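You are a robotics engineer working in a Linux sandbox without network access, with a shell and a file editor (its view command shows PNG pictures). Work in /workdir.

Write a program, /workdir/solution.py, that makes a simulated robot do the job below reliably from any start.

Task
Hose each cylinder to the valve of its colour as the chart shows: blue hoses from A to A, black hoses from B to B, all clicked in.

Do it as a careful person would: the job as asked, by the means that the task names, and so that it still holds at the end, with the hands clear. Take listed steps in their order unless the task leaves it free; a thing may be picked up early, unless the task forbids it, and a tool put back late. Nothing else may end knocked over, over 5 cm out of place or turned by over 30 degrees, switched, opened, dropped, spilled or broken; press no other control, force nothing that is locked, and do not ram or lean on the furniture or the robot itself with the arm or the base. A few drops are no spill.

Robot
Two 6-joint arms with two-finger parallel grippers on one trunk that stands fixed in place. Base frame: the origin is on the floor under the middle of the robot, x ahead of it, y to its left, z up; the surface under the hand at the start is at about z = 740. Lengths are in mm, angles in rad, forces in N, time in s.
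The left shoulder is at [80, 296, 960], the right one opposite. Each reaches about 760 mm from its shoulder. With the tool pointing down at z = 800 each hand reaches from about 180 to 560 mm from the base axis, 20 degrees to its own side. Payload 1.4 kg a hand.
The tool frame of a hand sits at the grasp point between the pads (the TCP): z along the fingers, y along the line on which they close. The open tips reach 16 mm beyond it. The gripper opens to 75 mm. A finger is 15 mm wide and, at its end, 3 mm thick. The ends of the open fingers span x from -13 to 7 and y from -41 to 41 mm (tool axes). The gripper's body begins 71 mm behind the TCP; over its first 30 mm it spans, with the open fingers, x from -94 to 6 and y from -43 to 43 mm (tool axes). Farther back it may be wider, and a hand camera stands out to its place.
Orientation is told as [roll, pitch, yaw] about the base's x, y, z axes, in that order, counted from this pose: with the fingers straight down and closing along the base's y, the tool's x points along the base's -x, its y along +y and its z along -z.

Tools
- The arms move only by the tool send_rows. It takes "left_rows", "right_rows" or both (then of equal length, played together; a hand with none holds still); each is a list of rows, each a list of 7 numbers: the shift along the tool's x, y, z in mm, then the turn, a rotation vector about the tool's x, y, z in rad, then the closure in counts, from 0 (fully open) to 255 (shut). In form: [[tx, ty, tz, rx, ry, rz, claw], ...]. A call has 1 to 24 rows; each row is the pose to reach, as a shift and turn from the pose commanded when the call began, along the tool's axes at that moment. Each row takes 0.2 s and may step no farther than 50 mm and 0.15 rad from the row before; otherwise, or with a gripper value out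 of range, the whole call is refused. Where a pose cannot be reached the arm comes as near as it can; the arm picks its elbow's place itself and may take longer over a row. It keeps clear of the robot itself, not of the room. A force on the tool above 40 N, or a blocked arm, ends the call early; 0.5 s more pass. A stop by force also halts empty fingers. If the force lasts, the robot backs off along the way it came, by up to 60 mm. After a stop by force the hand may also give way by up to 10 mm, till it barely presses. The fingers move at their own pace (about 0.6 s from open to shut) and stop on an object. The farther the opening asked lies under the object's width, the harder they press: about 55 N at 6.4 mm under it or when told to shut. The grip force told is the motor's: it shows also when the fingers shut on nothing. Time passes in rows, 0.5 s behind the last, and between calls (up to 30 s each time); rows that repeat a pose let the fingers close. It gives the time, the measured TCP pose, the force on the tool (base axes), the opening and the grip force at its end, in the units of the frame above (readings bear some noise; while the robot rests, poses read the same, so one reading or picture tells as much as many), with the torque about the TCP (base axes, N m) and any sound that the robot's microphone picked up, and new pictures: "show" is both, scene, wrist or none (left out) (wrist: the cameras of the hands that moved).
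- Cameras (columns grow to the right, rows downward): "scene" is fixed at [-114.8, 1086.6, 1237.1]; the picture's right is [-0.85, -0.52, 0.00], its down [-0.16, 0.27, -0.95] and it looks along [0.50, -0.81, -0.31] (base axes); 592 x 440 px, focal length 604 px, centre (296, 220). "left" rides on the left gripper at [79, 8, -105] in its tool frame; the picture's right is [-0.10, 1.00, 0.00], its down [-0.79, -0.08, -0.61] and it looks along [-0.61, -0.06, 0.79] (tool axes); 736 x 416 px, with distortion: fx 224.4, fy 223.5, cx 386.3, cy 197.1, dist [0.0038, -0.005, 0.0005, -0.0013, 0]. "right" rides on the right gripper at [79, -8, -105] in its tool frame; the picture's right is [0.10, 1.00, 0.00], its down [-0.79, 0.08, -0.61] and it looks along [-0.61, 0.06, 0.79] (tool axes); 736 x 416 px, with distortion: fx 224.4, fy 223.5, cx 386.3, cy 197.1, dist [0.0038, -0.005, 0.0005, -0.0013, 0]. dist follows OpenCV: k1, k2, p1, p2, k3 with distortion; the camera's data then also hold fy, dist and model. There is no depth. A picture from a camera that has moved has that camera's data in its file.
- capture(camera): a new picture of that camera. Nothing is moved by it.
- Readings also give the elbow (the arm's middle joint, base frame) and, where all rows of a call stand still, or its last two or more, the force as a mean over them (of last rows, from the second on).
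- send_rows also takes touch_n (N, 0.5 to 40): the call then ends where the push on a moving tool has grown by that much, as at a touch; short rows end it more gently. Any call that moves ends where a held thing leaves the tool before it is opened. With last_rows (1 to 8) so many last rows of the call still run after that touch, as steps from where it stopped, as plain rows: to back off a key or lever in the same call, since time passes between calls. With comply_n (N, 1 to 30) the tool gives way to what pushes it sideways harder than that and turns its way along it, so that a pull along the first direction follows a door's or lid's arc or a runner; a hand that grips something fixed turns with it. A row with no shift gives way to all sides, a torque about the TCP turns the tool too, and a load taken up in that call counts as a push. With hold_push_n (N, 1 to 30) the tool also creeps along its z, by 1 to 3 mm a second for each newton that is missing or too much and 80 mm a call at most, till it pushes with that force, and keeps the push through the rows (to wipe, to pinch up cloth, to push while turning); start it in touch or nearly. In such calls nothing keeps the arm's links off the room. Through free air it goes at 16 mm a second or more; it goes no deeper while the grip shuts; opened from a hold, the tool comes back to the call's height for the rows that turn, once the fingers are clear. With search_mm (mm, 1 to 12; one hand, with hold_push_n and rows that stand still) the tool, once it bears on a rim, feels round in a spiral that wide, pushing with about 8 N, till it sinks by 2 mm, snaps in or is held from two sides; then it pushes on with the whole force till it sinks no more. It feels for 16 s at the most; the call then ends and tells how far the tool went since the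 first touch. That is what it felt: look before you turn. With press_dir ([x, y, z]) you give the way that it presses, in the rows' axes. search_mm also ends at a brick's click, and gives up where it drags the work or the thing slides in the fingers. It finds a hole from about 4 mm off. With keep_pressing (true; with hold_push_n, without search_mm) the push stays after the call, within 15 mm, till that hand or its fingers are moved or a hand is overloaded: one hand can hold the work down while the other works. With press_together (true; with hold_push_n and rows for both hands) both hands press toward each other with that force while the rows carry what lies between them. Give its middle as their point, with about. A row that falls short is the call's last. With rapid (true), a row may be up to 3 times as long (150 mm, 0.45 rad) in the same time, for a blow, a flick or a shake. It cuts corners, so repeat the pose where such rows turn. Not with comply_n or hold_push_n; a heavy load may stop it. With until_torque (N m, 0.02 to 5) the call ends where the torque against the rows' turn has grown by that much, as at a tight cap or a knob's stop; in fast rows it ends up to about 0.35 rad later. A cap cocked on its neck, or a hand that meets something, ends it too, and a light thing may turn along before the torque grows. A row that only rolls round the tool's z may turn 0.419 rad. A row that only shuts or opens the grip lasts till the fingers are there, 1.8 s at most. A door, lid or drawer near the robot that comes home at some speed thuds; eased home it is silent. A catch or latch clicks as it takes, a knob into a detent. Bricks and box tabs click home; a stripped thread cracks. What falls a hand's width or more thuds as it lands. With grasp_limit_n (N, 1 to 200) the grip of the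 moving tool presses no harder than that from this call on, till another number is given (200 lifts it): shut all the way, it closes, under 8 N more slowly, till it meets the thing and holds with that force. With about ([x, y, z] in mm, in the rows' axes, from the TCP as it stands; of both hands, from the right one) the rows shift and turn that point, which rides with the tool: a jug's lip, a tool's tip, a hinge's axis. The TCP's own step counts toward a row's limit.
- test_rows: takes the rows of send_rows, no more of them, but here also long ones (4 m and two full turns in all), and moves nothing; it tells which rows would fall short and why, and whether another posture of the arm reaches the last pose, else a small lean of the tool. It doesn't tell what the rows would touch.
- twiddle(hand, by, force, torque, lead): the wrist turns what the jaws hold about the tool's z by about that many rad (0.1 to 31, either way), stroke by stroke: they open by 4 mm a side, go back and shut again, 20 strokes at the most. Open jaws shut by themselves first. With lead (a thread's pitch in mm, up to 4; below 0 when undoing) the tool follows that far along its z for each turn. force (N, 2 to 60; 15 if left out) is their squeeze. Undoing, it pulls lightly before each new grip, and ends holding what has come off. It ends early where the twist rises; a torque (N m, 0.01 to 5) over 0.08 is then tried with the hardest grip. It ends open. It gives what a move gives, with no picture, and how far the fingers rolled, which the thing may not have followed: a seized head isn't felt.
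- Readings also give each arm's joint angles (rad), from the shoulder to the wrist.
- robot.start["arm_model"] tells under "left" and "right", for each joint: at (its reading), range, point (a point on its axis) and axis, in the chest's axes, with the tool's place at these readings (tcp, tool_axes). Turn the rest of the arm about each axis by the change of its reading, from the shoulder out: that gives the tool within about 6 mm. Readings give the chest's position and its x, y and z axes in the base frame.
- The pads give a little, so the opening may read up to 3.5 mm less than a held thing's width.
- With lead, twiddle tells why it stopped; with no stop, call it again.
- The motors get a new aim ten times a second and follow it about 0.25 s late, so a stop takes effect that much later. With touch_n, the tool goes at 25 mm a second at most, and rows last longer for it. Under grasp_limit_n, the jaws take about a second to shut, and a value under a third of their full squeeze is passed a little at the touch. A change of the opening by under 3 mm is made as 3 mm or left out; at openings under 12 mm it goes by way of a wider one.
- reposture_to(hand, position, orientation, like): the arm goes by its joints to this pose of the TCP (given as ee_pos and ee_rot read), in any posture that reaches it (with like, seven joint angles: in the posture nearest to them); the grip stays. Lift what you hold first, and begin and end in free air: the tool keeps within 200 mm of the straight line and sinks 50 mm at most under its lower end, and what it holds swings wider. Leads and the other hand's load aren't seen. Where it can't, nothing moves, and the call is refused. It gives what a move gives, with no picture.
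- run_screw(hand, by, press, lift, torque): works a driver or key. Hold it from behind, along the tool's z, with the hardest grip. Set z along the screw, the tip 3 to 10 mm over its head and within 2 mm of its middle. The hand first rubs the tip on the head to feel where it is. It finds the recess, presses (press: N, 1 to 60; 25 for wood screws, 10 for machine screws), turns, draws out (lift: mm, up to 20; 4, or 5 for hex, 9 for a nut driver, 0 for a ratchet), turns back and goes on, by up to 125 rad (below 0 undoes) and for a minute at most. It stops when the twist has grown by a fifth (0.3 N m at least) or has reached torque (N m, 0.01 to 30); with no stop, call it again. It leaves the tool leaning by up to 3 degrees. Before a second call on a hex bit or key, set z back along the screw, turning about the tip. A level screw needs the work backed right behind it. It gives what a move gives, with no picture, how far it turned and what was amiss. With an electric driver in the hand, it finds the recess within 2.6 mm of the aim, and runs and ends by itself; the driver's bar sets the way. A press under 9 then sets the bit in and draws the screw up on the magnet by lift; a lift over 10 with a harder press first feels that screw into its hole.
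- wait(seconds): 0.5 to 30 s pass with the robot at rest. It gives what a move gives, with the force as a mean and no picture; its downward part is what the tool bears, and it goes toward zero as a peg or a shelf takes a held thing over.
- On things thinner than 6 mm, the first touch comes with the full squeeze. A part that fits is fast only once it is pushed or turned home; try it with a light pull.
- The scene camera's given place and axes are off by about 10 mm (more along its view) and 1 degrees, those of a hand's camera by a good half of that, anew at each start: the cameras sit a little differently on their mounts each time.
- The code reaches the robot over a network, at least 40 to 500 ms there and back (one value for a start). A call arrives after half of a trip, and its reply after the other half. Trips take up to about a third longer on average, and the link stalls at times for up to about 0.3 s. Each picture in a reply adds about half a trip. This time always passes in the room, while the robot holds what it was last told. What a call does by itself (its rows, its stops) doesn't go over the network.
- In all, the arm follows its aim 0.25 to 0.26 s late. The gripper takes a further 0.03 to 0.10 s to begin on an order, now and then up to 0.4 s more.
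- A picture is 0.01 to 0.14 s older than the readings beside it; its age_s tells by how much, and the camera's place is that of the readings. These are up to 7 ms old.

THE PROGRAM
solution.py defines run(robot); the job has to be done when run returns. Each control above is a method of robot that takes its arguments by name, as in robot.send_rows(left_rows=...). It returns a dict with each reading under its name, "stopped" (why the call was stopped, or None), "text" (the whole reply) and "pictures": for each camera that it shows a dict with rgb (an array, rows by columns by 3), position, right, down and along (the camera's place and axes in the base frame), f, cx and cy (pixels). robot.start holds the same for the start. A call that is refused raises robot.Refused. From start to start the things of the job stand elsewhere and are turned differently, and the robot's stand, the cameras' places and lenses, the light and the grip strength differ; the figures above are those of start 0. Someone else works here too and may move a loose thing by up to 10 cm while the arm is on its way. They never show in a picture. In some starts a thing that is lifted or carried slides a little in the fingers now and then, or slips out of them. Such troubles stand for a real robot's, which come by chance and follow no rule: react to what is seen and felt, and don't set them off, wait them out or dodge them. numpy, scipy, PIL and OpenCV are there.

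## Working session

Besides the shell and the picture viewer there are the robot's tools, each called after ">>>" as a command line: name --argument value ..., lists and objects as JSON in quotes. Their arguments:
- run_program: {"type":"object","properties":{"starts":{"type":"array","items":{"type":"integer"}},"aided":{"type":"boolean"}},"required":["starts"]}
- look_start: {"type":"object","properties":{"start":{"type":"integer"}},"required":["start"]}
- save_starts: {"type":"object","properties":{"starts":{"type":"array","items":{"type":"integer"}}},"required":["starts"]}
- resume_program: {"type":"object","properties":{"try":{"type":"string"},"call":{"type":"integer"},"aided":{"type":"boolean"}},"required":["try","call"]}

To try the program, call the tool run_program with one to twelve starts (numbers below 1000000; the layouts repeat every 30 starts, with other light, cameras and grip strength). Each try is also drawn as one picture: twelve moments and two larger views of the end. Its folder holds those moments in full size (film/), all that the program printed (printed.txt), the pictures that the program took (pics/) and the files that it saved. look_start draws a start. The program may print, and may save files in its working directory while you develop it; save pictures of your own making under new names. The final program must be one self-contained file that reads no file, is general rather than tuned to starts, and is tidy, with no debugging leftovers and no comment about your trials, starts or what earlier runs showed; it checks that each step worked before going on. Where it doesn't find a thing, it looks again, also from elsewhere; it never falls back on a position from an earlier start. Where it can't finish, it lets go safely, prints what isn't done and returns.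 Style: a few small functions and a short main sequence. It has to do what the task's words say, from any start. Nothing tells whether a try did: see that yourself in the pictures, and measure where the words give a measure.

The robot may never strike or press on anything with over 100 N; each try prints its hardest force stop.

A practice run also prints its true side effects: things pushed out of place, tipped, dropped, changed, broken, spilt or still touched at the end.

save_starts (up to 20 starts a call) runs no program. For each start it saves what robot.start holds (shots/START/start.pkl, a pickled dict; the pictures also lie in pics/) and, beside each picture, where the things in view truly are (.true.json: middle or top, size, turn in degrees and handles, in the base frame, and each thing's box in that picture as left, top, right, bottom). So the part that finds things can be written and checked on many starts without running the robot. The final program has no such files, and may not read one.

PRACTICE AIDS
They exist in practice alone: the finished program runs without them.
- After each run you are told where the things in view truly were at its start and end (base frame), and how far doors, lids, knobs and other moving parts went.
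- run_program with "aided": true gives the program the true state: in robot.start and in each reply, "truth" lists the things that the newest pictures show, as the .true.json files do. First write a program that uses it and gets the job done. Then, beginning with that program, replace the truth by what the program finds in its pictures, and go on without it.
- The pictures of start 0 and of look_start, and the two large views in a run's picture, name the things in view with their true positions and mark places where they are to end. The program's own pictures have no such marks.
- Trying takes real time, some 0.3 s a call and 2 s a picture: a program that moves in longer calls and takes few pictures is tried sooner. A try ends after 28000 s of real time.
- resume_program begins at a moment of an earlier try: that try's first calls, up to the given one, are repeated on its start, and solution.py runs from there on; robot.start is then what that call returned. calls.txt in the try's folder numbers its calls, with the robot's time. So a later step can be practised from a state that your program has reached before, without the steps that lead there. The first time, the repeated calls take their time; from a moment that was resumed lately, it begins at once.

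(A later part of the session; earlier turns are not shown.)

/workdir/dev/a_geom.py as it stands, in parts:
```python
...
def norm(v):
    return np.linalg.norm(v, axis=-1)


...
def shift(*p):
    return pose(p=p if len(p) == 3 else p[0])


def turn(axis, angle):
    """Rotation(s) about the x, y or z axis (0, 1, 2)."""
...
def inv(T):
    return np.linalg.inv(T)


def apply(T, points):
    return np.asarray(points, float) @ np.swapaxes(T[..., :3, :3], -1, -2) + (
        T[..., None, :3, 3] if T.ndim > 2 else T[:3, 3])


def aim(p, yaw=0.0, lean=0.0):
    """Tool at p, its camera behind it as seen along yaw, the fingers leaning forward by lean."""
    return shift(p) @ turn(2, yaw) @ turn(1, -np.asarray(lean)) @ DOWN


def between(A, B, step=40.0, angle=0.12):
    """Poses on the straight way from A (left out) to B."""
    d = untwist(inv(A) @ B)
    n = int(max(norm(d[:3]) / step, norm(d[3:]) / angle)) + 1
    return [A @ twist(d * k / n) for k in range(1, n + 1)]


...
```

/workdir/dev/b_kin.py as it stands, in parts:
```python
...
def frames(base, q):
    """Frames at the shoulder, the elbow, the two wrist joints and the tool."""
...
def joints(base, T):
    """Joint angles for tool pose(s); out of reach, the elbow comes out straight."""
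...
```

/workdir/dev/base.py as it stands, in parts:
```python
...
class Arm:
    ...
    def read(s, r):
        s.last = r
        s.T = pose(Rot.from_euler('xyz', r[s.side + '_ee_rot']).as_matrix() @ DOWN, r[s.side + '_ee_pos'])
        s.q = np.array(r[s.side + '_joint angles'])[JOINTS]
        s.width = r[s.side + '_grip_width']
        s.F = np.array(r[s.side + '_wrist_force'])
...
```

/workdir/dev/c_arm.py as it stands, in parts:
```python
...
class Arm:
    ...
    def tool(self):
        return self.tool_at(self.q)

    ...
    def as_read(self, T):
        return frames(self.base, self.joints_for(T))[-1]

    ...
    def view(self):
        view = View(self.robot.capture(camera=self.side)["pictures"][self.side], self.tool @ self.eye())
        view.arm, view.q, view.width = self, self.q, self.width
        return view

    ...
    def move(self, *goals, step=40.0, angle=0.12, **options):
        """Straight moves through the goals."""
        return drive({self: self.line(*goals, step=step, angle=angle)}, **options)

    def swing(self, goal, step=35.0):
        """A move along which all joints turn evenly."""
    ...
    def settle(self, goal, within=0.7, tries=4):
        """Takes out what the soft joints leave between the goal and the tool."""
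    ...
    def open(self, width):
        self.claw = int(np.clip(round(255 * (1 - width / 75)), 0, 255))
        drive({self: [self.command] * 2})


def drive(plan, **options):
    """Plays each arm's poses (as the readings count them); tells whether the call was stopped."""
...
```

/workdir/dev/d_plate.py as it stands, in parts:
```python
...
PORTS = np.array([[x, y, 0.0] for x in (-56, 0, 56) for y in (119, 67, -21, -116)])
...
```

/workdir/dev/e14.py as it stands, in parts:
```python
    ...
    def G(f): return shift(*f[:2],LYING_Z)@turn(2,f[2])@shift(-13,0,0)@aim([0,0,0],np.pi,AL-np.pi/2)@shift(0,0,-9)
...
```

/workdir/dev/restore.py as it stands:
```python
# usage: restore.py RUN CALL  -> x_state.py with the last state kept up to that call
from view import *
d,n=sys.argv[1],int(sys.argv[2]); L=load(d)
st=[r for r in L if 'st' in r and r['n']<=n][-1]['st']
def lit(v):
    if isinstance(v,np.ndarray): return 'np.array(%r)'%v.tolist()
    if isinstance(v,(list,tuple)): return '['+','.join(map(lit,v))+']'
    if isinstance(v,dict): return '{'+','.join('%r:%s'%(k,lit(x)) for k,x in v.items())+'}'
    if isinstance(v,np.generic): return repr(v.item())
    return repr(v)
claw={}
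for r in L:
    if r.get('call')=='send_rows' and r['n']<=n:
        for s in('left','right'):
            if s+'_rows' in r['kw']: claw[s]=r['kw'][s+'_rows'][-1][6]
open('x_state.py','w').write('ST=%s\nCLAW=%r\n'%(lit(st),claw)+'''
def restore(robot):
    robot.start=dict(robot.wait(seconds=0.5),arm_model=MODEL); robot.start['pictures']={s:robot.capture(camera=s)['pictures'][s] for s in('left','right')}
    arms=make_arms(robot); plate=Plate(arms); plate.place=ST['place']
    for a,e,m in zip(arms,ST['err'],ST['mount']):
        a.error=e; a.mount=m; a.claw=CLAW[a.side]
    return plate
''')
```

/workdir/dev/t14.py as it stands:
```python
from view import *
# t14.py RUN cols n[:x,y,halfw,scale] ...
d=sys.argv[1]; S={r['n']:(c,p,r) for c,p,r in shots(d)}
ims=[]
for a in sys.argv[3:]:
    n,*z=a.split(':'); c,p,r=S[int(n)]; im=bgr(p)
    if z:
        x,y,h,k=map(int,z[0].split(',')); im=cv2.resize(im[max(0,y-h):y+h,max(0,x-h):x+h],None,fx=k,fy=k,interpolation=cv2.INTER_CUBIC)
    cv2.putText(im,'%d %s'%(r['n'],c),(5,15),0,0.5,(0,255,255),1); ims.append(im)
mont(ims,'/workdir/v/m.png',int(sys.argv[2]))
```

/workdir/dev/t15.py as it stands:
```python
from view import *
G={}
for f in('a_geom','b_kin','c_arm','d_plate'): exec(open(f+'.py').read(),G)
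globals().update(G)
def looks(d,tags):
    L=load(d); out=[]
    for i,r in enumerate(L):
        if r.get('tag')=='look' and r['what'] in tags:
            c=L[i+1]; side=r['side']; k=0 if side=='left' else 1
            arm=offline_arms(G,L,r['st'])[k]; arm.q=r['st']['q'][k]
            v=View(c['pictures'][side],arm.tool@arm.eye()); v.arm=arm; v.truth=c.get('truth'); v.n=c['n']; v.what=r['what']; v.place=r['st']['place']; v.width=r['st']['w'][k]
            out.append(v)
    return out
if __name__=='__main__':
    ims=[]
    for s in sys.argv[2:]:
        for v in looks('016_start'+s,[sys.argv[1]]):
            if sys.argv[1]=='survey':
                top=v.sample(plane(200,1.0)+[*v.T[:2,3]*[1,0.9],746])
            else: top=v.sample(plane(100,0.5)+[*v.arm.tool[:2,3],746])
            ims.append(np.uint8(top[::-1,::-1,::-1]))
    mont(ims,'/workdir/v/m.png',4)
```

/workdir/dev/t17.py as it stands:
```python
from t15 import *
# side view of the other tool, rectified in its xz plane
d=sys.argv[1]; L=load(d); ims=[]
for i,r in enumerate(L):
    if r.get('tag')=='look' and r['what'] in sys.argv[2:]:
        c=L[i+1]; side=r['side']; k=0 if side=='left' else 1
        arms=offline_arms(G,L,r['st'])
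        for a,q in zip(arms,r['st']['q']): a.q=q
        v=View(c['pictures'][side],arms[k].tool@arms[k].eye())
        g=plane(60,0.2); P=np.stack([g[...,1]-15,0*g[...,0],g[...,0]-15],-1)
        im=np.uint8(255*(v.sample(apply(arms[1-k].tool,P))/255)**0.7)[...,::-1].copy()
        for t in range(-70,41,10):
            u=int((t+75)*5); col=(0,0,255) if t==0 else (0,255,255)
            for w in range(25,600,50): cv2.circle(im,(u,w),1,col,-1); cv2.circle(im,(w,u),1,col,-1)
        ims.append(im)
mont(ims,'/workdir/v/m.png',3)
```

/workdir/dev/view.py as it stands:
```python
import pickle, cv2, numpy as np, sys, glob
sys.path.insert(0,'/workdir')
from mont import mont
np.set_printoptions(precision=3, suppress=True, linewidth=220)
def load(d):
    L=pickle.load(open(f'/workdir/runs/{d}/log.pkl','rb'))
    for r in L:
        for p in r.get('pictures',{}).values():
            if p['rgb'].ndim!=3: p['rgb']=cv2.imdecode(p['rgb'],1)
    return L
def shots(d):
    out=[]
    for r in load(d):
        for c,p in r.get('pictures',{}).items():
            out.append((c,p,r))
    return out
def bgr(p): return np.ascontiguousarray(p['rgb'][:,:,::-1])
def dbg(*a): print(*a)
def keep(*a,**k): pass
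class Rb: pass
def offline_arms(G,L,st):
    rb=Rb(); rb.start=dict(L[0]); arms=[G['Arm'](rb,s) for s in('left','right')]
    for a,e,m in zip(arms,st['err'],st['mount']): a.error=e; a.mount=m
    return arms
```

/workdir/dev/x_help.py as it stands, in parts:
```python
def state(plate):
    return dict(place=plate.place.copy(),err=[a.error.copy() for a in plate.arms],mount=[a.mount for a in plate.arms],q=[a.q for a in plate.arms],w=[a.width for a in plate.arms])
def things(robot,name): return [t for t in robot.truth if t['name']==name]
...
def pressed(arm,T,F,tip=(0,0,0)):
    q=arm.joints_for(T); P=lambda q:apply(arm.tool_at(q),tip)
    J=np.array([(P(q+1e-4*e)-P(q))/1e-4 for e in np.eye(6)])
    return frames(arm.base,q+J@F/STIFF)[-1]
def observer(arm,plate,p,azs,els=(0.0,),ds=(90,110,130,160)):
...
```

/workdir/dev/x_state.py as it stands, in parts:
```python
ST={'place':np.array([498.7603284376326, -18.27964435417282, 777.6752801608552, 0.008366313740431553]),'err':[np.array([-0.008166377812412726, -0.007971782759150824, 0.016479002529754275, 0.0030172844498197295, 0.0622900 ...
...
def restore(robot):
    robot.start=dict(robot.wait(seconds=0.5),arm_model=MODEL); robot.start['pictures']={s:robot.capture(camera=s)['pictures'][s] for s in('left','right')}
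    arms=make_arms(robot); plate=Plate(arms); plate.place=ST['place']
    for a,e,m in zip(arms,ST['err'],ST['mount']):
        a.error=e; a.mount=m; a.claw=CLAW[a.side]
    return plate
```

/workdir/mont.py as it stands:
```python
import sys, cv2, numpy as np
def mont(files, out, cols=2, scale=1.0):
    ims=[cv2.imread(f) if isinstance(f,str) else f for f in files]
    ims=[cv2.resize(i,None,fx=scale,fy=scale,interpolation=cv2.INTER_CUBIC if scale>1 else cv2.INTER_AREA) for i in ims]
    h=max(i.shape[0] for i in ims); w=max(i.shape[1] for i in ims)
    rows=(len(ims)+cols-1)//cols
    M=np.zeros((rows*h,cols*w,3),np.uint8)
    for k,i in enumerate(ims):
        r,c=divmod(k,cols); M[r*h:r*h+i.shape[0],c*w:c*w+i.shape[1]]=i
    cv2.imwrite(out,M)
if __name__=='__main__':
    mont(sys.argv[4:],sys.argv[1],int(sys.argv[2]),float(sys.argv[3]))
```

View /workdir/v/m.png

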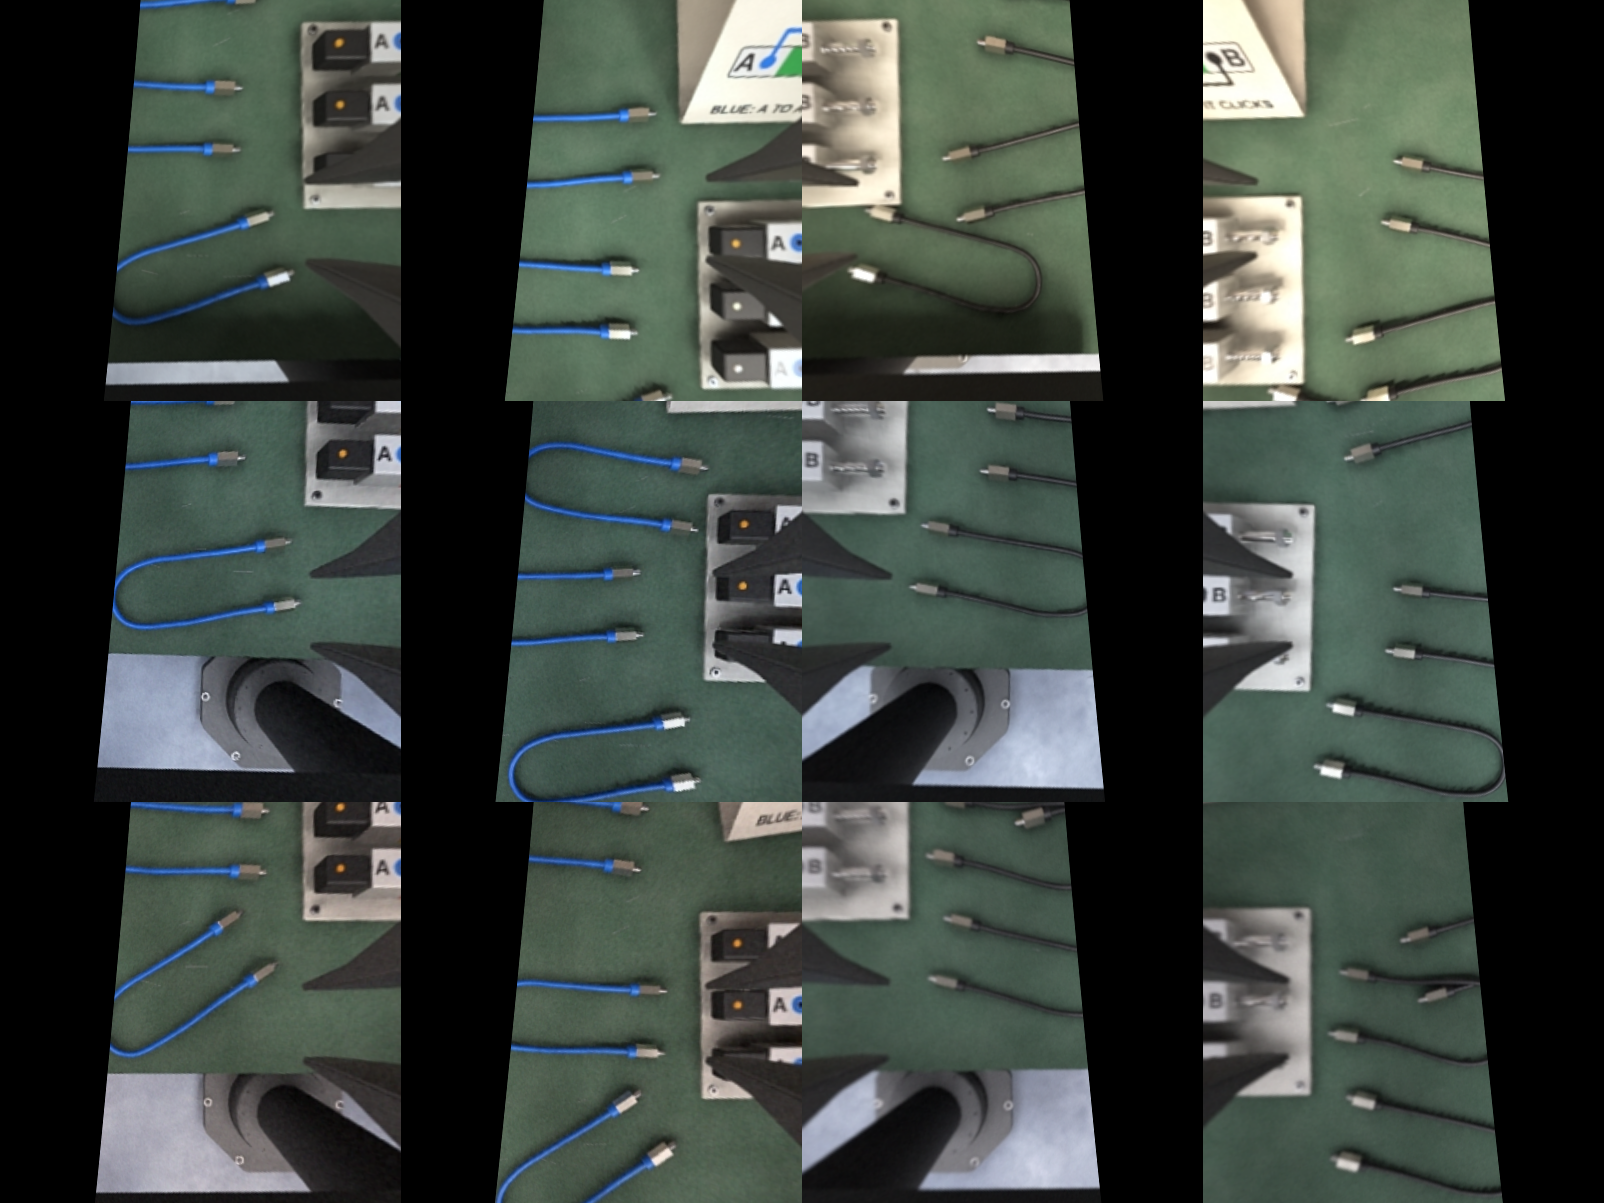

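```bash
cd /workdir/dev; python3 - <<'E'
s=open('view.py').read()
s=s[:s.index('def offline_arms')]+'''def offline_arms(G,L,st):
    rb=Rb(); rb.start=dict(L[0]); rb.start['pictures']={s:dict(right=[1,0,0],down=[0,1,0],along=[0,0,1],position=[0,0,0]) for s in('left','right')}
    arms=[G['Arm'](rb,s) for s in('left','right')]
    for a,e,m,q in zip(arms,st['err'],st['mount'],st['q']): a.error=e; a.mount=m; a.q=q
    arms[0].other,arms[1].other=arms[1],arms[0]
    return arms
'''
open('view.py','w').write(s)
E
rm ../v/m.png; python3 t17.py 018_start39 side; python3 -c "
import cv2; i=cv2.imread('/workdir/v/m.png'); cv2.imwrite('/workdir/v/m.png',i[:,:601])"
```

```text
(no output)
```

View /workdir/v/m.png

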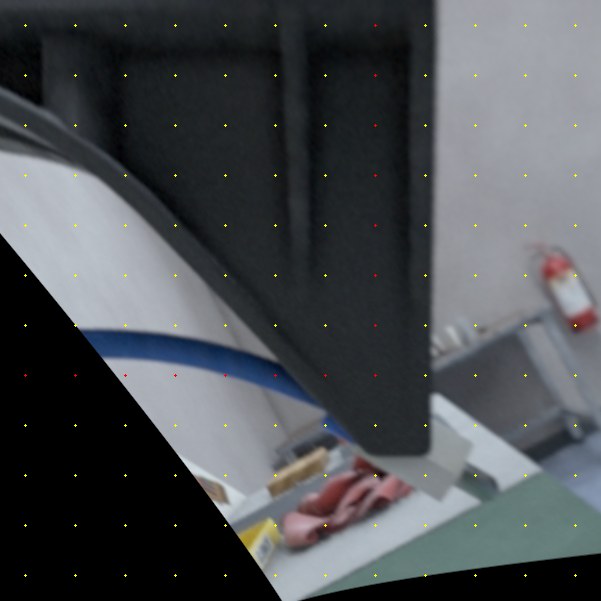

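```bash
cd /workdir/dev; cat > e15.py <<'E'
def run(robot):
    plate=restore(robot); L,R=plate.arms
    p=apply(plate.T,PORTS[4]); yaw=-1.0; Y=shift(p)@turn(2,yaw)
    tip=np.array([19,0,24.]); grip=np.array([0,0,12.7])
    def say(tag,pic=False):
        s=''
        if pic:
            keep('look',st=state(plate),what=tag,side='left'); L.view()
            t=min(things(robot,'blue hose plug'),key=lambda t:norm(np.array(t['centre'])-L.tool[:3,3])); s='truth %s tilt %s'%(t['centre'],t['tilt'])
        dbg(tag,'tip',apply(inv(Y)@L.tool,tip).round(1),'grip',apply(inv(Y)@L.tool,grip).round(1),'F',(L.force@Y[:3,:3]).round(1),L.width,L.reply['left_grasp_force'],'lean %.1f'%np.degrees(np.arccos(-L.tool[2,2])),s)
    def side():
        keep('look',st=state(plate),what='side',side='right'); R.view()
    def at(x,z,lean,pt=tip): return Y@aim([x,0,z],0,np.radians(lean))@shift(-pt)
    R.move(shift(0,-120,40)@R.tool)
    L.move(shift(0,0,80)@L.tool); L.swing(at(5,130,45),step=20); L.move(at(5,25,45),step=15); L.settle(at(5,25,45)); say('hover',True)
    L.move(at(5,4,45),step=5); L.settle(at(5,4,45),0.4); say('low',True)
    R.swing(observer(R,plate,p+[0,0,5],yaw+np.array([1.3,1.57,1.8]),(0.3,0.45),(130,160,190))); side()
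    keep('end',st=state(plate))
    off=inv(L.as_read(L.tool))@L.command
    def press(T,F,**k):
        C=pressed(L,T,Y[:3,:3]@F,tip); drive({L:between(L.command,C,3,0.02)+[C]},**k)
    for z,f in((2,0),(0,0),(0,2),(0,4)):
        press(at(5,z,45),[0,0,-f]); say('down')
    side()
    for x in range(2,-20,-3):
        press(at(x,0,45),[0,0,-4]); say('sweep %d'%x)
    say('swept',True); side()
    keep('end',st=state(plate))
E
python3 restore.py 018_start39 24; ./build.sh a_geom.py b_kin.py c_arm.py d_plate.py e_plugs.py x_help.py x_state.py e15.py; tail -2 ../runs/018_start39/calls.txt
```

```text
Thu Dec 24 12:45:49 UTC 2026
74 123.0 s send_rows
75 123.1 s capture
```

>>> resume_program --try "018_start39" --call 75 --aided true

```text
start 39: the program ran to its end; ended at 162 s after 33 calls; force stops 0; side effects: air blue hose0 a is still touched; air blue hose0 is still touched; picture: runs/019_start39/film.png
truly, at the start (base frame, mm): blue air hose middle [323.0, 293.0, 744.0]; blue hose plug middle [280.0, 200.0, 746.0], turned -7.0 degrees; blue hose plug middle [342.0, 192.0, 746.0], turned -7.0 degrees; blue air hose middle [495.0, 290.0, 744.0]; blue hose plug middle [467.0, 191.0, 746.0], turned 1.0 degrees; blue hose plug middle [529.0, 192.0, 746.0], turned 1.0 degrees; blue air hose middle [619.0, 297.0, 744.0]; blue hose plug middle [609.0, 195.0, 746.0], turned 12.0 degrees; blue hose plug middle [670.0, 207.0, 746.0], turned 12.0 degrees; black air hose middle [390.0, -435.0, 744.0]; black hose plug middle [363.0, -335.0, 746.0], turned -3.0 degrees; black hose plug middle [425.0, -338.0, 746.0], turned -3.0 degrees; black air hose middle [469.0, -355.0, 744.0]; black hose plug middle [439.0, -256.0, 746.0], turned 0.0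 degrees; black hose plug middle [501.0, -257.0, 746.0], turned 0.0 degrees; black air hose middle [632.0, -377.0, 744.0]
truly, at the end (base frame, mm): blue air hose middle [522.0, 24.0, 870.0]; blue hose plug middle [497.0, 98.0, 796.0], turned -149.0 degrees; blue hose plug middle [510.0, 7.0, 765.0], turned -122.0 degrees; blue air hose middle [495.0, 290.0, 744.0]; blue hose plug middle [467.0, 191.0, 746.0], turned 1.0 degrees; blue hose plug middle [529.0, 192.0, 746.0], turned 1.0 degrees; blue air hose middle [619.0, 297.0, 744.0]; blue hose plug middle [609.0, 195.0, 746.0], turned 12.0 degrees; blue hose plug middle [670.0, 207.0, 746.0], turned 12.0 degrees; black air hose middle [390.0, -435.0, 744.0]; black hose plug middle [363.0, -335.0, 746.0], turned -3.0 degrees; black hose plug middle [425.0, -338.0, 746.0], turned -3.0 degrees; black air hose middle [469.0, -355.0, 744.0]; black hose plug middle [439.0, -256.0, 746.0], turned 0.0 degrees; black hose plug middle [501.0, -257.0, 746.0], turned 0.0 degrees; black air hose middle [632.0, -377.0, 744.0]
```

```bash
cd /workdir/dev; cat ../runs/019_start39/notes.txt
```

```text
[4 126s]   >> right hand out of reach, approached as far as the arm can: row 2 (row 2: joint 6 at its end (1 is at the shoulder); short by 12.0 mm and 0.0 rad)
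[9 134s] hover tip [ 5.1  0.2 25. ] grip [10.5  0.1 46.4] F [ 0.1  0.4 -0.6] 13.5 57.9 lean 44.9 truth [505.0, 86.0, 820.0] tilt 15
[15 140s] low tip [4.9 0.  3.6] grip [10.3  0.  25.1] F [ 0.8 -1.5 -1. ] 13.5 58.1 lean 45.0 truth [504.0, 86.0, 799.0] tilt 15
[15 140s] obs [391.27   -8.934 829.959  -0.1     0.9   160.      0.8     0.3  ] 24.04
[19 148s] down tip [5.  0.7 3.3] grip [10.4  0.6 24.7] F [-0.4 -0.4  0.3] 13.5 58.2 lean 44.9 
[20 149s] down tip [4.9 1.2 1.3] grip [10.4  1.1 22.7] F [-0.8 -1.3 -0.4] 13.5 58.1 lean 44.9 
[21 150s] down tip [4.6 1.1 0.9] grip [10.1  1.  22.3] F [ 0.5 -0.2  2.5] 13.5 57.9 lean 44.6 
[22 152s] down tip [4.2 1.7 0.4] grip [ 9.8  1.6 21.8] F [ 0.3 -0.2  3.1] 13.5 58.0 lean 44.5 
[24 154s] sweep 2 tip [3.7 2.2 0.5] grip [ 9.3  2.1 21.9] F [ 1.4 -0.2  3.3] 13.5 57.9 lean 44.6 
[25 155s] sweep -1 tip [3.5 2.3 0.4] grip [ 9.   2.  21.8] F [ 1.  -0.1  4.6] 13.5 57.8 lean 45.0 
[26 156s] sweep -4 tip [2.8 2.4 0.3] grip [ 8.   2.  21.7] F [2.9 1.2 2.9] 13.5 58.0 lean 45.4 
[27 157s] sweep -7 tip [-1.1  1.3 -0.2] grip [ 4.2  1.  21.3] F [2.5 0.4 2.5] 13.5 58.2 lean 45.4 
[28 158s] sweep -10 tip [-1.4  1.5  0.1] grip [ 3.8  1.1 21.6] F [4.  2.3 0.9] 13.5 57.8 lean 45.6 
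[29 159s] sweep -13 tip [-1.5  1.7  0. ] grip [ 3.5  1.1 21.6] F [5.  0.5 0.8] 13.5 58.2 lean 46.1 
[30 160s] sweep -16 tip [-4.4  1.4 -0.1] grip [ 0.6  0.9 21.4] F [ 3.4 -0.6  2.1] 13.5 57.9 lean 46.1 
[31 161s] sweep -19 tip [-10.1   1.9   0.1] grip [-5.   1.5 21.6] F [2.7 2.3 4. ] 13.5 57.5 lean 46.1 
[32 161s] swept tip [-10.1   1.9   0.1] grip [-5.   1.5 21.6] F [2.7 2.3 4. ] 13.5 57.5 lean 46.1 truth [497.0, 98.0, 796.0] tilt 14
cpu 0
```

```bash
cd /workdir/dev; python3 t14.py 019_start39 2 15 17 32 33
```

```text
Traceback (most recent call last):
  File "/workdir/dev/t14.py", line 6, in <module>
    n,*z=a.split(':'); c,p,r=S[int(n)]; im=bgr(p)
                             ~^^^^^^^^
KeyError: 17
```

View /workdir/v/m.png

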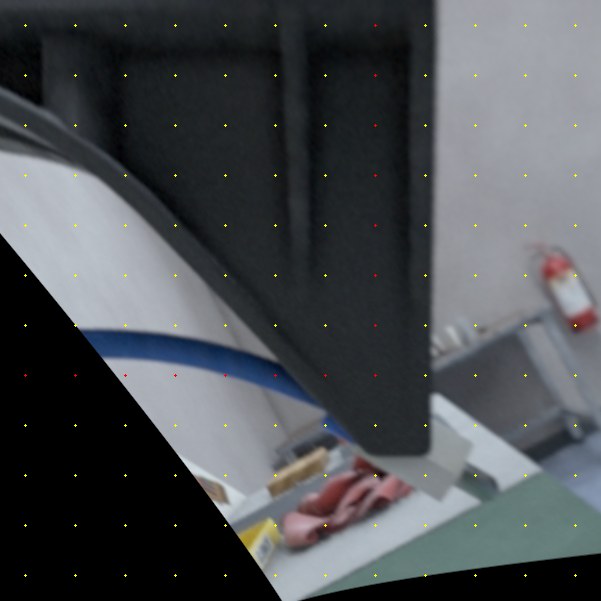

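```bash
cd /workdir/dev; sed -i 's/^d=sys.argv\[1\]; S=/import os\nif os.path.exists("\/workdir\/v\/m.png"): os.remove("\/workdir\/v\/m.png")\nd=sys.argv[1]; S=/' t14.py; python3 t14.py 019_start39 2 15 18 32 33
```

```text
(no output)
```

View /workdir/v/m.png

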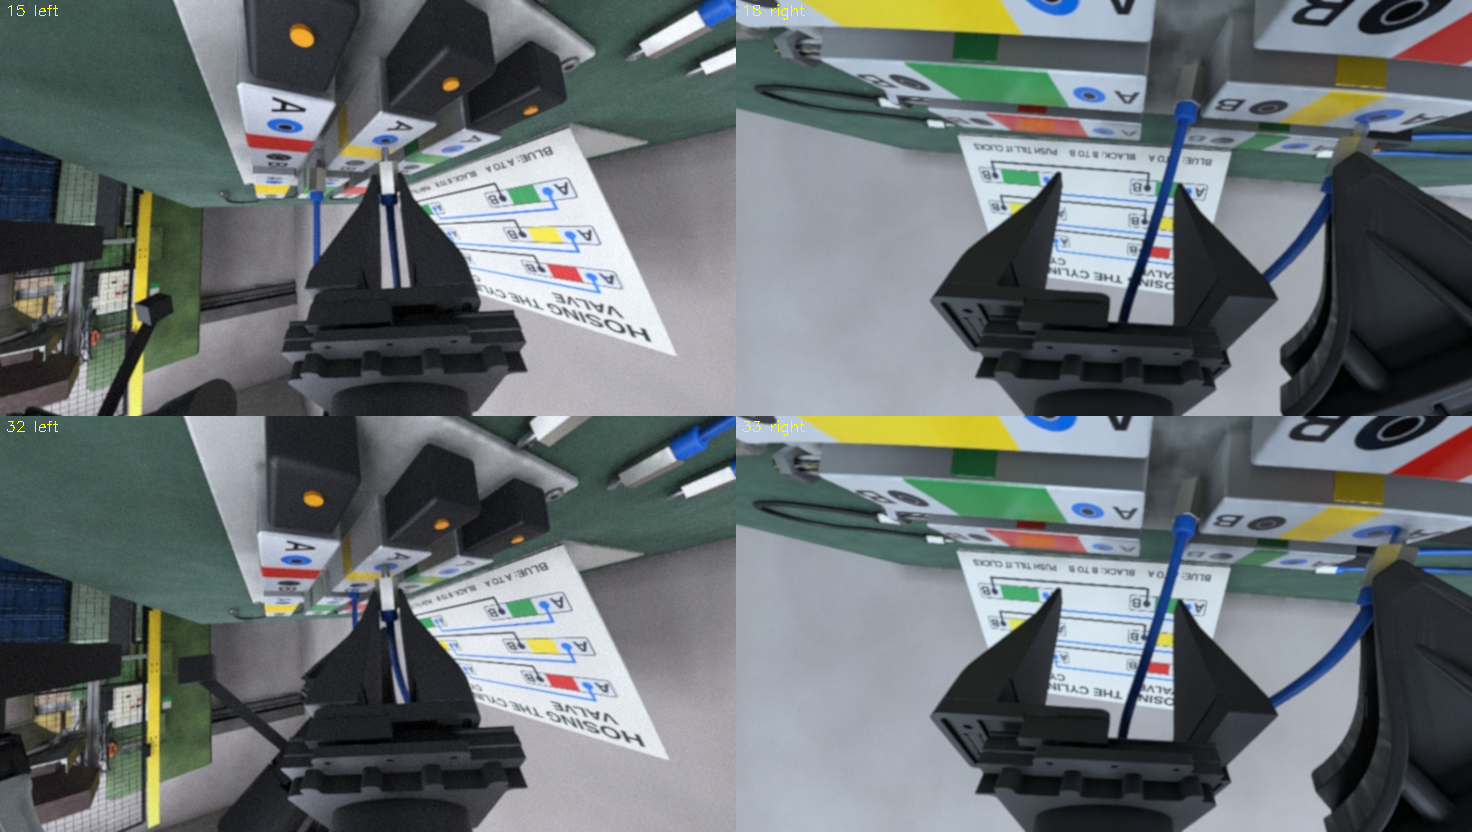

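```bash
cd /workdir/dev; python3 t14.py 019_start39 4 15:387,155,32,6 18:630,125,32,6 23:630,125,32,6 33:650,125,32,6  15:285,125,32,6 18:660,32,32,6 32:660,60,32,6 32:387,155,32,6
```

```text
(no output)
```

View /workdir/v/m.png

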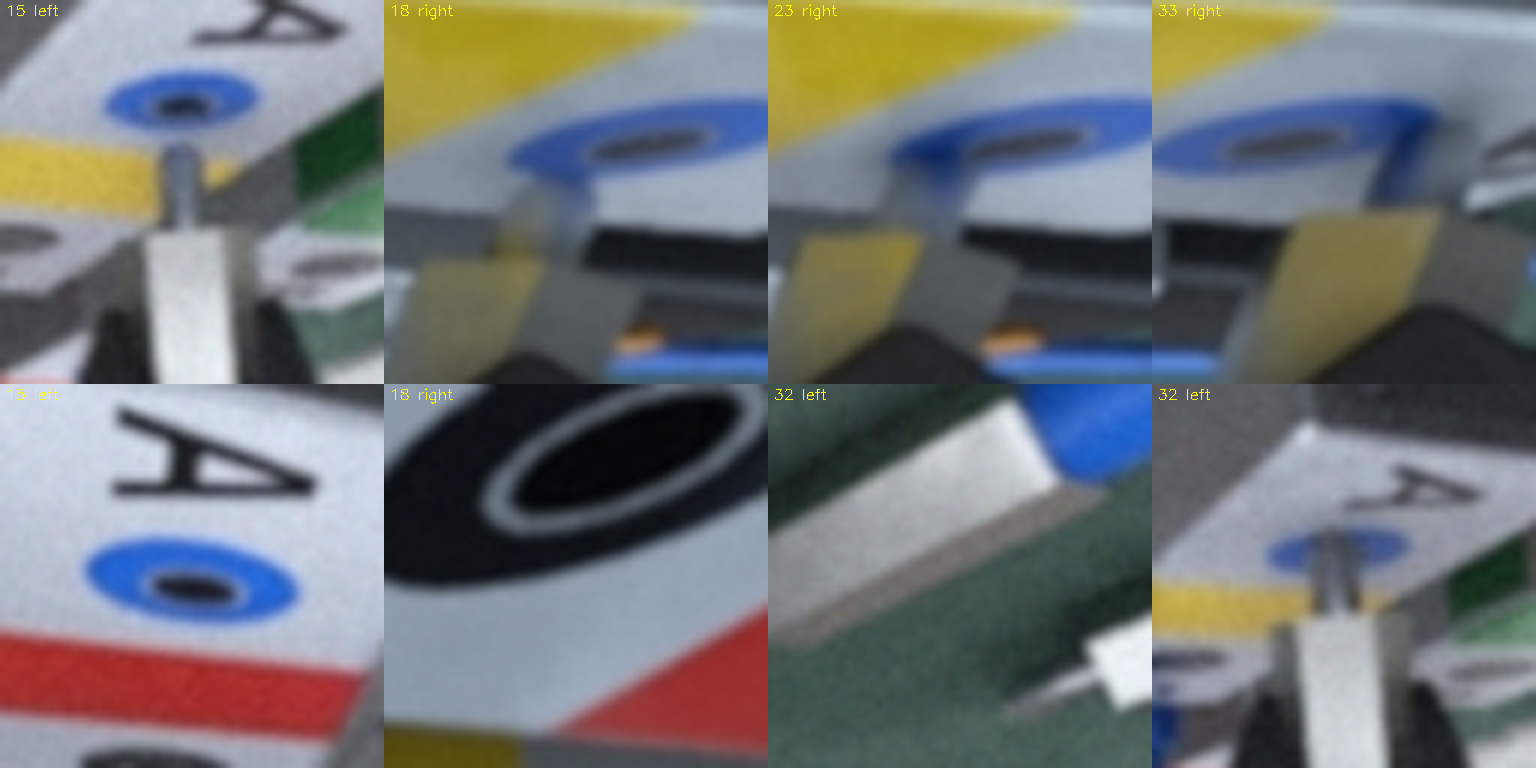

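```bash
cd /workdir/dev; cat > e16.py <<'E'
def run(robot):
    plate=restore(robot); L,R=plate.arms
    p=apply(plate.T,PORTS[4]); yaw=-1.0; Y=shift(p)@turn(2,yaw)
    tip=np.array([19,0,24.]); grip=np.array([0,0,12.7])
    def say(tag,pic=False):
        s=''
        if pic:
            keep('look',st=state(plate),what=tag,side='left'); L.view()
            t=min(things(robot,'blue hose plug'),key=lambda t:norm(np.array(t['centre'])-L.tool[:3,3])); s='truth %s tilt %s'%(t['centre'],t['tilt'])
        dbg(tag,'tip',apply(inv(Y)@L.tool,tip).round(1),'F',(L.force@Y[:3,:3]).round(1),L.width,'lean %.1f'%np.degrees(np.arccos(-L.tool[2,2])),s)
    def at(x,y,z,lean,pt=tip): return Y@aim([x,y,z],0,np.radians(lean))@shift(-pt)
    def qof(T,F=(0,0,0)): return joints(L.base,pressed(L,T,Y[:3,:3]@np.array(F,float),tip))
    def play(Q): drive({L:list(frames(L.base,np.array(Q))[-1])})
    def dither(q,n=10,a=0.010,b=0.002):
        play([q+(-1)**k*A for k,A in enumerate(np.linspace(a,b,n))]+[q])
    L.move(at(-10,0,6,45))
    for x,y in((0,0),(-1.5,0),(0,-1.5),(1.5,0),(0,1.5)):
        L.move(at(x,y,5,45)); say('plain'); q=qof(at(x,y,5,45)); dbg(((L.q-q)*1000).round(1)); dither(q); say('dithered'); dbg(((L.q-q)*1000).round(1))
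        play(np.linspace(q,qof(at(x,y,0,45),[0,0,-4]),6)); say('  press %s %s'%(x,y))
        dither(qof(at(x,y,0,45),[0,0,-4])); say('  wiggled')
        dither(qof(at(x,y,0,45),[0,0,-8])); say('  wiggled 8',True)
        if apply(inv(Y)@L.tool,tip)[2]<-2: break
        play(np.linspace(qof(at(x,y,0,45),[0,0,-8]),q,6))
    R.view()
    keep('end',st=state(plate))
E
python3 restore.py 019_start39 33; ./build.sh a_geom.py b_kin.py c_arm.py d_plate.py e_plugs.py x_help.py x_state.py e16.py; tail -1 ../runs/019_start39/calls.txt
```

```text
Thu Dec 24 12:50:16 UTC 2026
108 161.6 s capture
```

>>> resume_program --try "019_start39" --call 93

```text
start 39: the program ran to its end; ended at 161 s after 10 calls; force stops 0; side effects: air blue hose0 a is still touched; air blue hose0 is still touched; picture: runs/020_start39/film.png
truly, at the start (base frame, mm): blue air hose middle [323.0, 293.0, 744.0]; blue hose plug middle [280.0, 200.0, 746.0], turned -7.0 degrees; blue hose plug middle [342.0, 192.0, 746.0], turned -7.0 degrees; blue air hose middle [495.0, 290.0, 744.0]; blue hose plug middle [467.0, 191.0, 746.0], turned 1.0 degrees; blue hose plug middle [529.0, 192.0, 746.0], turned 1.0 degrees; blue air hose middle [619.0, 297.0, 744.0]; blue hose plug middle [609.0, 195.0, 746.0], turned 12.0 degrees; blue hose plug middle [670.0, 207.0, 746.0], turned 12.0 degrees; black air hose middle [390.0, -435.0, 744.0]; black hose plug middle [363.0, -335.0, 746.0], turned -3.0 degrees; black hose plug middle [425.0, -338.0, 746.0], turned -3.0 degrees; black air hose middle [469.0, -355.0, 744.0]; black hose plug middle [439.0, -256.0, 746.0], turned 0.0 degrees; black hose plug middle [501.0, -257.0, 746.0], turned 0.0 degrees; black air hose middle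 [632.0, -377.0, 744.0]
truly, at the end (base frame, mm): blue air hose middle [525.0, 23.0, 871.0]; blue hose plug middle [503.0, 91.0, 794.0], turned -147.0 degrees; blue hose plug middle [511.0, 7.0, 765.0], turned -117.0 degrees; blue air hose middle [495.0, 290.0, 744.0]; blue hose plug middle [467.0, 191.0, 746.0], turned 1.0 degrees; blue hose plug middle [529.0, 192.0, 746.0], turned 1.0 degrees; blue air hose middle [619.0, 297.0, 744.0]; blue hose plug middle [609.0, 195.0, 746.0], turned 12.0 degrees; blue hose plug middle [670.0, 207.0, 746.0], turned 12.0 degrees; black air hose middle [390.0, -435.0, 744.0]; black hose plug middle [363.0, -335.0, 746.0], turned -3.0 degrees; black hose plug middle [425.0, -338.0, 746.0], turned -3.0 degrees; black air hose middle [469.0, -355.0, 744.0]; black hose plug middle [439.0, -256.0, 746.0], turned 0.0 degrees; black hose plug middle [501.0, -257.0, 746.0], turned 0.0 degrees; black air hose middle [632.0, -377.0, 744.0]
 tilt %s'%(t['centre'],t['tilt'])
          ~~~~~~^^^^^^^^^^^^^^^^^^^^^^^^
  File "solution.py", line 557, in things
    def things(robot,name): return [t for t in robot.truth if t['name']==name]
                                               ^^^^^^^^^^^
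TypeError: 'NoneType' object is not iterable
```

```bash
cd /workdir/dev; cat ../runs/020_start39/notes.txt
```

```text
[5 150s] plain tip [-0.9  2.   5.9] F [-0.6 -0.8 -0.5] 13.5 lean 45.7 
[5 150s] [  6.8  -5.2  12.8 -19.9  -5.    4.1]
[6 153s] dithered tip [1.  0.2 4.6] F [ 0.5 -0.5 -0.4] 13.5 lean 45.3 
[6 153s] [ -1.3   0.5   5.3 -14.2   2.9   7.7]
[7 155s]   press 0 0 tip [-0.1  0.3 -0.2] F [1.8 1.3 2.2] 13.5 lean 45.2 
[8 158s]   wiggled tip [ 0.2 -0.1 -0.7] F [0.9 0.1 3. ] 13.5 lean 45.1 
Traceback (most recent call last):
  File "solution.py", line 650, in run
    try: _run(REC[0])
         ~~~~^^^^^^^^
  File "solution.py", line 614, in run
    dither(qof(at(x,y,0,45),[0,0,-8])); say('  wiggled 8',True)
                                        ~~~^^^^^^^^^^^^^^^^^^^^
  File "solution.py", line 602, in say
    t=min(things(robot,'blue hose plug'),key=lambda t:norm(np.array(t['centre'])-L.tool[:3,3])); s='truth %s tilt %s'%(t['centre'],t['tilt'])
          ~~~~~~^^^^^^^^^^^^^^^^^^^^^^^^
  File "solution.py", line 557, in things
    def things(robot,name): return [t for t in robot.truth if t['name']==name]
                                               ^^^^^^^^^^^
TypeError: 'NoneType' object is not iterable

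cpu 0
```

>>> resume_program --try "019_start39" --call 93 --aided true

```text
start 39: the program ran to its end; ended at 161 s after 11 calls; force stops 0; side effects: air blue hose0 a is still touched; air blue hose0 is still touched; picture: runs/021_start39/film.png
truly, at the start (base frame, mm): blue air hose middle [323.0, 293.0, 744.0]; blue hose plug middle [280.0, 200.0, 746.0], turned -7.0 degrees; blue hose plug middle [342.0, 192.0, 746.0], turned -7.0 degrees; blue air hose middle [495.0, 290.0, 744.0]; blue hose plug middle [467.0, 191.0, 746.0], turned 1.0 degrees; blue hose plug middle [529.0, 192.0, 746.0], turned 1.0 degrees; blue air hose middle [619.0, 297.0, 744.0]; blue hose plug middle [609.0, 195.0, 746.0], turned 12.0 degrees; blue hose plug middle [670.0, 207.0, 746.0], turned 12.0 degrees; black air hose middle [390.0, -435.0, 744.0]; black hose plug middle [363.0, -335.0, 746.0], turned -3.0 degrees; black hose plug middle [425.0, -338.0, 746.0], turned -3.0 degrees; black air hose middle [469.0, -355.0, 744.0]; black hose plug middle [439.0, -256.0, 746.0], turned 0.0 degrees; black hose plug middle [501.0, -257.0, 746.0], turned 0.0 degrees; black air hose middle [632.0, -377.0, 744.0]
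truly, at the end (base frame, mm): blue air hose middle [524.0, 23.0, 871.0]; blue hose plug middle [503.0, 91.0, 794.0], turned -147.0 degrees; blue hose plug middle [510.0, 7.0, 765.0], turned -116.0 degrees; blue air hose middle [495.0, 290.0, 744.0]; blue hose plug middle [467.0, 191.0, 746.0], turned 1.0 degrees; blue hose plug middle [529.0, 192.0, 746.0], turned 1.0 degrees; blue air hose middle [619.0, 297.0, 744.0]; blue hose plug middle [609.0, 195.0, 746.0], turned 12.0 degrees; blue hose plug middle [670.0, 207.0, 746.0], turned 12.0 degrees; black air hose middle [390.0, -435.0, 744.0]; black hose plug middle [363.0, -335.0, 746.0], turned -3.0 degrees; black hose plug middle [425.0, -338.0, 746.0], turned -3.0 degrees; black air hose middle [469.0, -355.0, 744.0]; black hose plug middle [439.0, -256.0, 746.0], turned 0.0 degrees; black hose plug middle [501.0, -257.0, 746.0], turned 0.0 degrees; black air hose middle [632.0, -377.0, 744.0]
```

```bash
cd /workdir/dev; cat ../runs/021_start39/notes.txt
```

```text
[5 150s] plain tip [-1.1  1.9  5.6] F [-1.8 -2.1  0.6] 13.5 lean 45.6 
[5 150s] [  6.   -5.   12.9 -19.3  -2.4   6.2]
[6 153s] dithered tip [0.4 0.4 4.4] F [ 0.3 -0.5  0.3] 13.5 lean 45.2 
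[6 153s] [ 0.4  1.6  2.5 -8.2  0.6  5.8]
[7 155s]   press 0 0 tip [ 0.6 -1.  -0.3] F [1.9 2.2 2.5] 13.5 lean 45.0 
[8 158s]   wiggled tip [-0.3  0.4 -0.9] F [0.3 0.7 2.8] 13.5 lean 45.1 
[10 161s]   wiggled 8 tip [-1.   0.1 -2.9] F [ 1.1 -0.3  7.1] 13.5 lean 44.8 truth [503.0, 91.0, 794.0] tilt 15
cpu 0
```

```bash
cd /workdir/dev; cat > e17.py <<'E'
def run(robot):
    plate=restore(robot); L,R=plate.arms
    p=apply(plate.T,PORTS[4]); yaw=-1.0; Y=shift(p)@turn(2,yaw)
    tip=np.array([19,0,24.]); grip=np.array([0,0,12.7])
    def say(tag,pic=True):
        s=''
        if pic:
            keep('look',st=state(plate),what=tag,side='left'); L.view()
            t=min(things(robot,'blue hose plug'),key=lambda t:norm(np.array(t['centre'])-L.tool[:3,3])); s='truth %s tilt %s'%(t['centre'],t['tilt'])
        dbg(tag,'grip',apply(inv(Y)@L.tool,grip).round(1),'F',(L.force@Y[:3,:3]).round(1),L.width,L.reply['left_grasp_force'],'lean %.1f'%np.degrees(np.arccos(-L.tool[2,2])),s)
    def at(x,y,z,lean,pt=grip): return Y@aim([x,y,z],0,np.radians(lean))@shift(-pt)
    def qof(T,F=(0,0,0)): return joints(L.base,pressed(L,T,Y[:3,:3]@np.array(F,float),grip))
    last=[qof(at(4.5,0,18.5,45),[0,0,-8])]; L.command=frames(L.base,last[0])[-1]
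    def play(Q,**k): drive({L:list(frames(L.base,np.array(Q))[-1])},**k); last[0]=Q[-1]
    def go(q,n=6,**k): play(list(np.linspace(last[0],q,n+1)[1:])+[q],**k)
    def dither(q,n=10,a=0.010,b=0.002):
        play([q+(-1)**k*A for k,A in enumerate(np.linspace(a,b,n))]+[q])
    say('start')
    go(qof(at(4.5,0,18.5,45),[0,0,-6]),3,grasp_limit_n=12); say('weak')
    go(qof(at(0,0,18.5,45),[-2,0,-6])); say('vault')
    dither(last[0]); say('wiggle')
    go(qof(at(0,0,17,35),[-1,0,-6])); say('35')
    go(qof(at(0,0,17,25),[-1,0,-6])); say('25')
    go(qof(at(0,0,17,15),[-1,0,-6])); say('15'); R.view()
    go(qof(at(0,0,16,15),[0,0,-6]),3,grasp_limit_n=200); say('firm')
    for f in(10,14,18,22,26,30):
        go(qof(at(0,0,14,15),[0,0,-f]),4); say('push %d'%f)
    R.view()
    keep('end',st=state(plate))
E
./build.sh a_geom.py b_kin.py c_arm.py d_plate.py e_plugs.py x_help.py x_state.py e17.py; tail -1 ../runs/021_start39/calls.txt; python3 - <<'E'
from view import *
L=load('021_start39'); print([r['kw'] for r in L if r.get('call')=='send_rows'][-1]['left_rows'][-1])
E
```

```text
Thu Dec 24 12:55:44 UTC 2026
104 161.0 s capture
[25.320892913761213, -9.616214167105511, 3.067279667255093, 0.02284688240800456, 0.07228211585166602, -0.040539893753811944, 255]
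```

```bash
cd /workdir/dev; python3 - <<'E'
s=open('e17.py').read()
s=s.replace("last=[qof(at(4.5,0,18.5,45),[0,0,-8])]; L.command=frames(L.base,last[0])[-1]","L.command=pressed(L,at(0,0,0,45,tip),[0,0,-8],tip); last=[joints(L.base,L.command)]")
open('e17.py','w').write(s)
s=open('x_help.py').read()
s=s.replace("w=[a.width for a in plate.arms])","w=[a.width for a in plate.arms],cmd=[a.command for a in plate.arms])")
open('x_help.py','w').write(s)
s=open('restore.py').read()
s=s.replace("    return plate\n","    for a,c in zip(arms,ST.get('cmd',[])): a.command=c\n    return plate\n")
open('restore.py','w').write(s)
E
./build.sh a_geom.py b_kin.py c_arm.py d_plate.py e_plugs.py x_help.py x_state.py e17.py
```

```text
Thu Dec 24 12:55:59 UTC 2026
```

>>> resume_program --try "021_start39" --call 104 --aided true

```text
start 39: the program ran to its end; ended at 190 s after 32 calls; force stops 0; side effects: air blue hose0 a is still touched; picture: runs/022_start39/film.png
truly, at the start (base frame, mm): blue air hose middle [323.0, 293.0, 744.0]; blue hose plug middle [280.0, 200.0, 746.0], turned -7.0 degrees; blue hose plug middle [342.0, 192.0, 746.0], turned -7.0 degrees; blue air hose middle [495.0, 290.0, 744.0]; blue hose plug middle [467.0, 191.0, 746.0], turned 1.0 degrees; blue hose plug middle [529.0, 192.0, 746.0], turned 1.0 degrees; blue air hose middle [619.0, 297.0, 744.0]; blue hose plug middle [609.0, 195.0, 746.0], turned 12.0 degrees; blue hose plug middle [670.0, 207.0, 746.0], turned 12.0 degrees; black air hose middle [390.0, -435.0, 744.0]; black hose plug middle [363.0, -335.0, 746.0], turned -3.0 degrees; black hose plug middle [425.0, -338.0, 746.0], turned -3.0 degrees; black air hose middle [469.0, -355.0, 744.0]; black hose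 plug middle [439.0, -256.0, 746.0], turned 0.0 degrees; black hose plug middle [501.0, -257.0, 746.0], turned 0.0 degrees; black air hose middle [632.0, -377.0, 744.0]
truly, at the end (base frame, mm): blue air hose middle [541.0, 13.0, 859.0]; blue hose plug middle [504.0, 96.0, 792.0], turned -146.0 degrees; blue hose plug middle [511.0, 4.0, 764.0], turned -124.0 degrees; blue air hose middle [495.0, 290.0, 744.0]; blue hose plug middle [467.0, 191.0, 746.0], turned 1.0 degrees; blue hose plug middle [529.0, 192.0, 746.0], turned 1.0 degrees; blue air hose middle [619.0, 297.0, 744.0]; blue hose plug middle [609.0, 195.0, 746.0], turned 12.0 degrees; blue hose plug middle [670.0, 207.0, 746.0], turned 12.0 degrees; black air hose middle [390.0, -435.0, 744.0]; black hose plug middle [363.0, -335.0, 746.0], turned -3.0 degrees; black hose plug middle [425.0, -338.0, 746.0], turned -3.0 degrees; black air hose middle [469.0, -355.0, 744.0]; black hose plug middle [439.0, -256.0, 746.0], turned 0.0 degrees; black hose plug middle [501.0, -257.0, 746.0], turned 0.0 degrees; black air hose middle [632.0, -377.0, 744.0]
```

```bash
cd /workdir/dev; cat ../runs/022_start39/notes.txt
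```

```text
[4 162s] start grip [ 4.6 -0.  18.6] F [1.7 0.6 7.7] 13.5 58.4 lean 44.8 truth [503.0, 91.0, 794.0] tilt 15
[6 164s] weak grip [ 4.7  0.3 18.9] F [-0.   0.1  7. ] 13.8 14.3 lean 45.0 truth [503.0, 91.0, 794.0] tilt 15
[8 167s] vault grip [ 3.1  1.5 18.5] F [4.4 0.5 3.7] 13.8 14.4 lean 45.4 truth [502.0, 91.0, 794.0] tilt 14
[10 170s] wiggle grip [ 2.8  1.4 18.4] F [3.2 0.5 3.9] 13.8 14.4 lean 45.6 truth [502.0, 91.0, 794.0] tilt 14
[12 172s] 35 grip [ 6.4  1.  18.2] F [1.8 0.  3.5] 13.8 14.6 lean 36.9 truth [504.0, 89.0, 794.0] tilt 23
[14 174s] 25 grip [ 7.4 -0.3 18. ] F [1.  0.6 3.3] 13.8 14.6 lean 27.7 truth [504.0, 89.0, 794.0] tilt 32
[16 176s] 15 grip [ 3.7  2.5 16.7] F [1.  1.9 5.8] 13.8 14.7 lean 16.7 truth [504.0, 96.0, 792.0] tilt 43
[19 178s] firm grip [ 3.9  2.6 16.5] F [-0.7  0.8  6.1] 13.5 57.8 lean 16.5 truth [504.0, 96.0, 792.0] tilt 43
[21 180s] push 10 grip [ 3.2  2.3 15.2] F [-4.1 -1.5  9.5] 13.5 58.0 lean 16.4 truth [504.0, 96.0, 792.0] tilt 43
[23 182s] push 14 grip [ 3.3  2.3 14.9] F [-0.8  1.2 13.6] 13.5 58.4 lean 16.3 truth [504.0, 96.0, 792.0] tilt 43
[25 184s] push 18 grip [ 3.1  1.8 13.9] F [ 0.7  1.6 17. ] 13.5 57.8 lean 16.3 truth [504.0, 96.0, 792.0] tilt 43
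[27 186s] push 22 grip [ 2.1  1.5 12.7] F [-1.   1.7 19.7] 13.5 57.9 lean 16.1 truth [504.0, 96.0, 792.0] tilt 44
[29 188s] push 26 grip [ 0.1  0.2 10.4] F [ 0.1  0.4 23.7] 13.5 58.0 lean 15.7 truth [504.0, 96.0, 792.0] tilt 44
[31 190s] push 30 grip [-1.1 -0.9  5.8] F [-0.6  0.7 25.4] 13.5 58.4 lean 15.3 truth [504.0, 96.0, 792.0] tilt 45
cpu 1
```

```bash
cd /workdir/dev; python3 t14.py 022_start39 4 4:387,175,48,4 10:387,175,48,4 16:387,175,48,4 31:387,175,48,4 17:640,140,48,4 32:640,140,48,4 25:387,175,48,4 29:387,175,48,4
```

```text
(no output)
```

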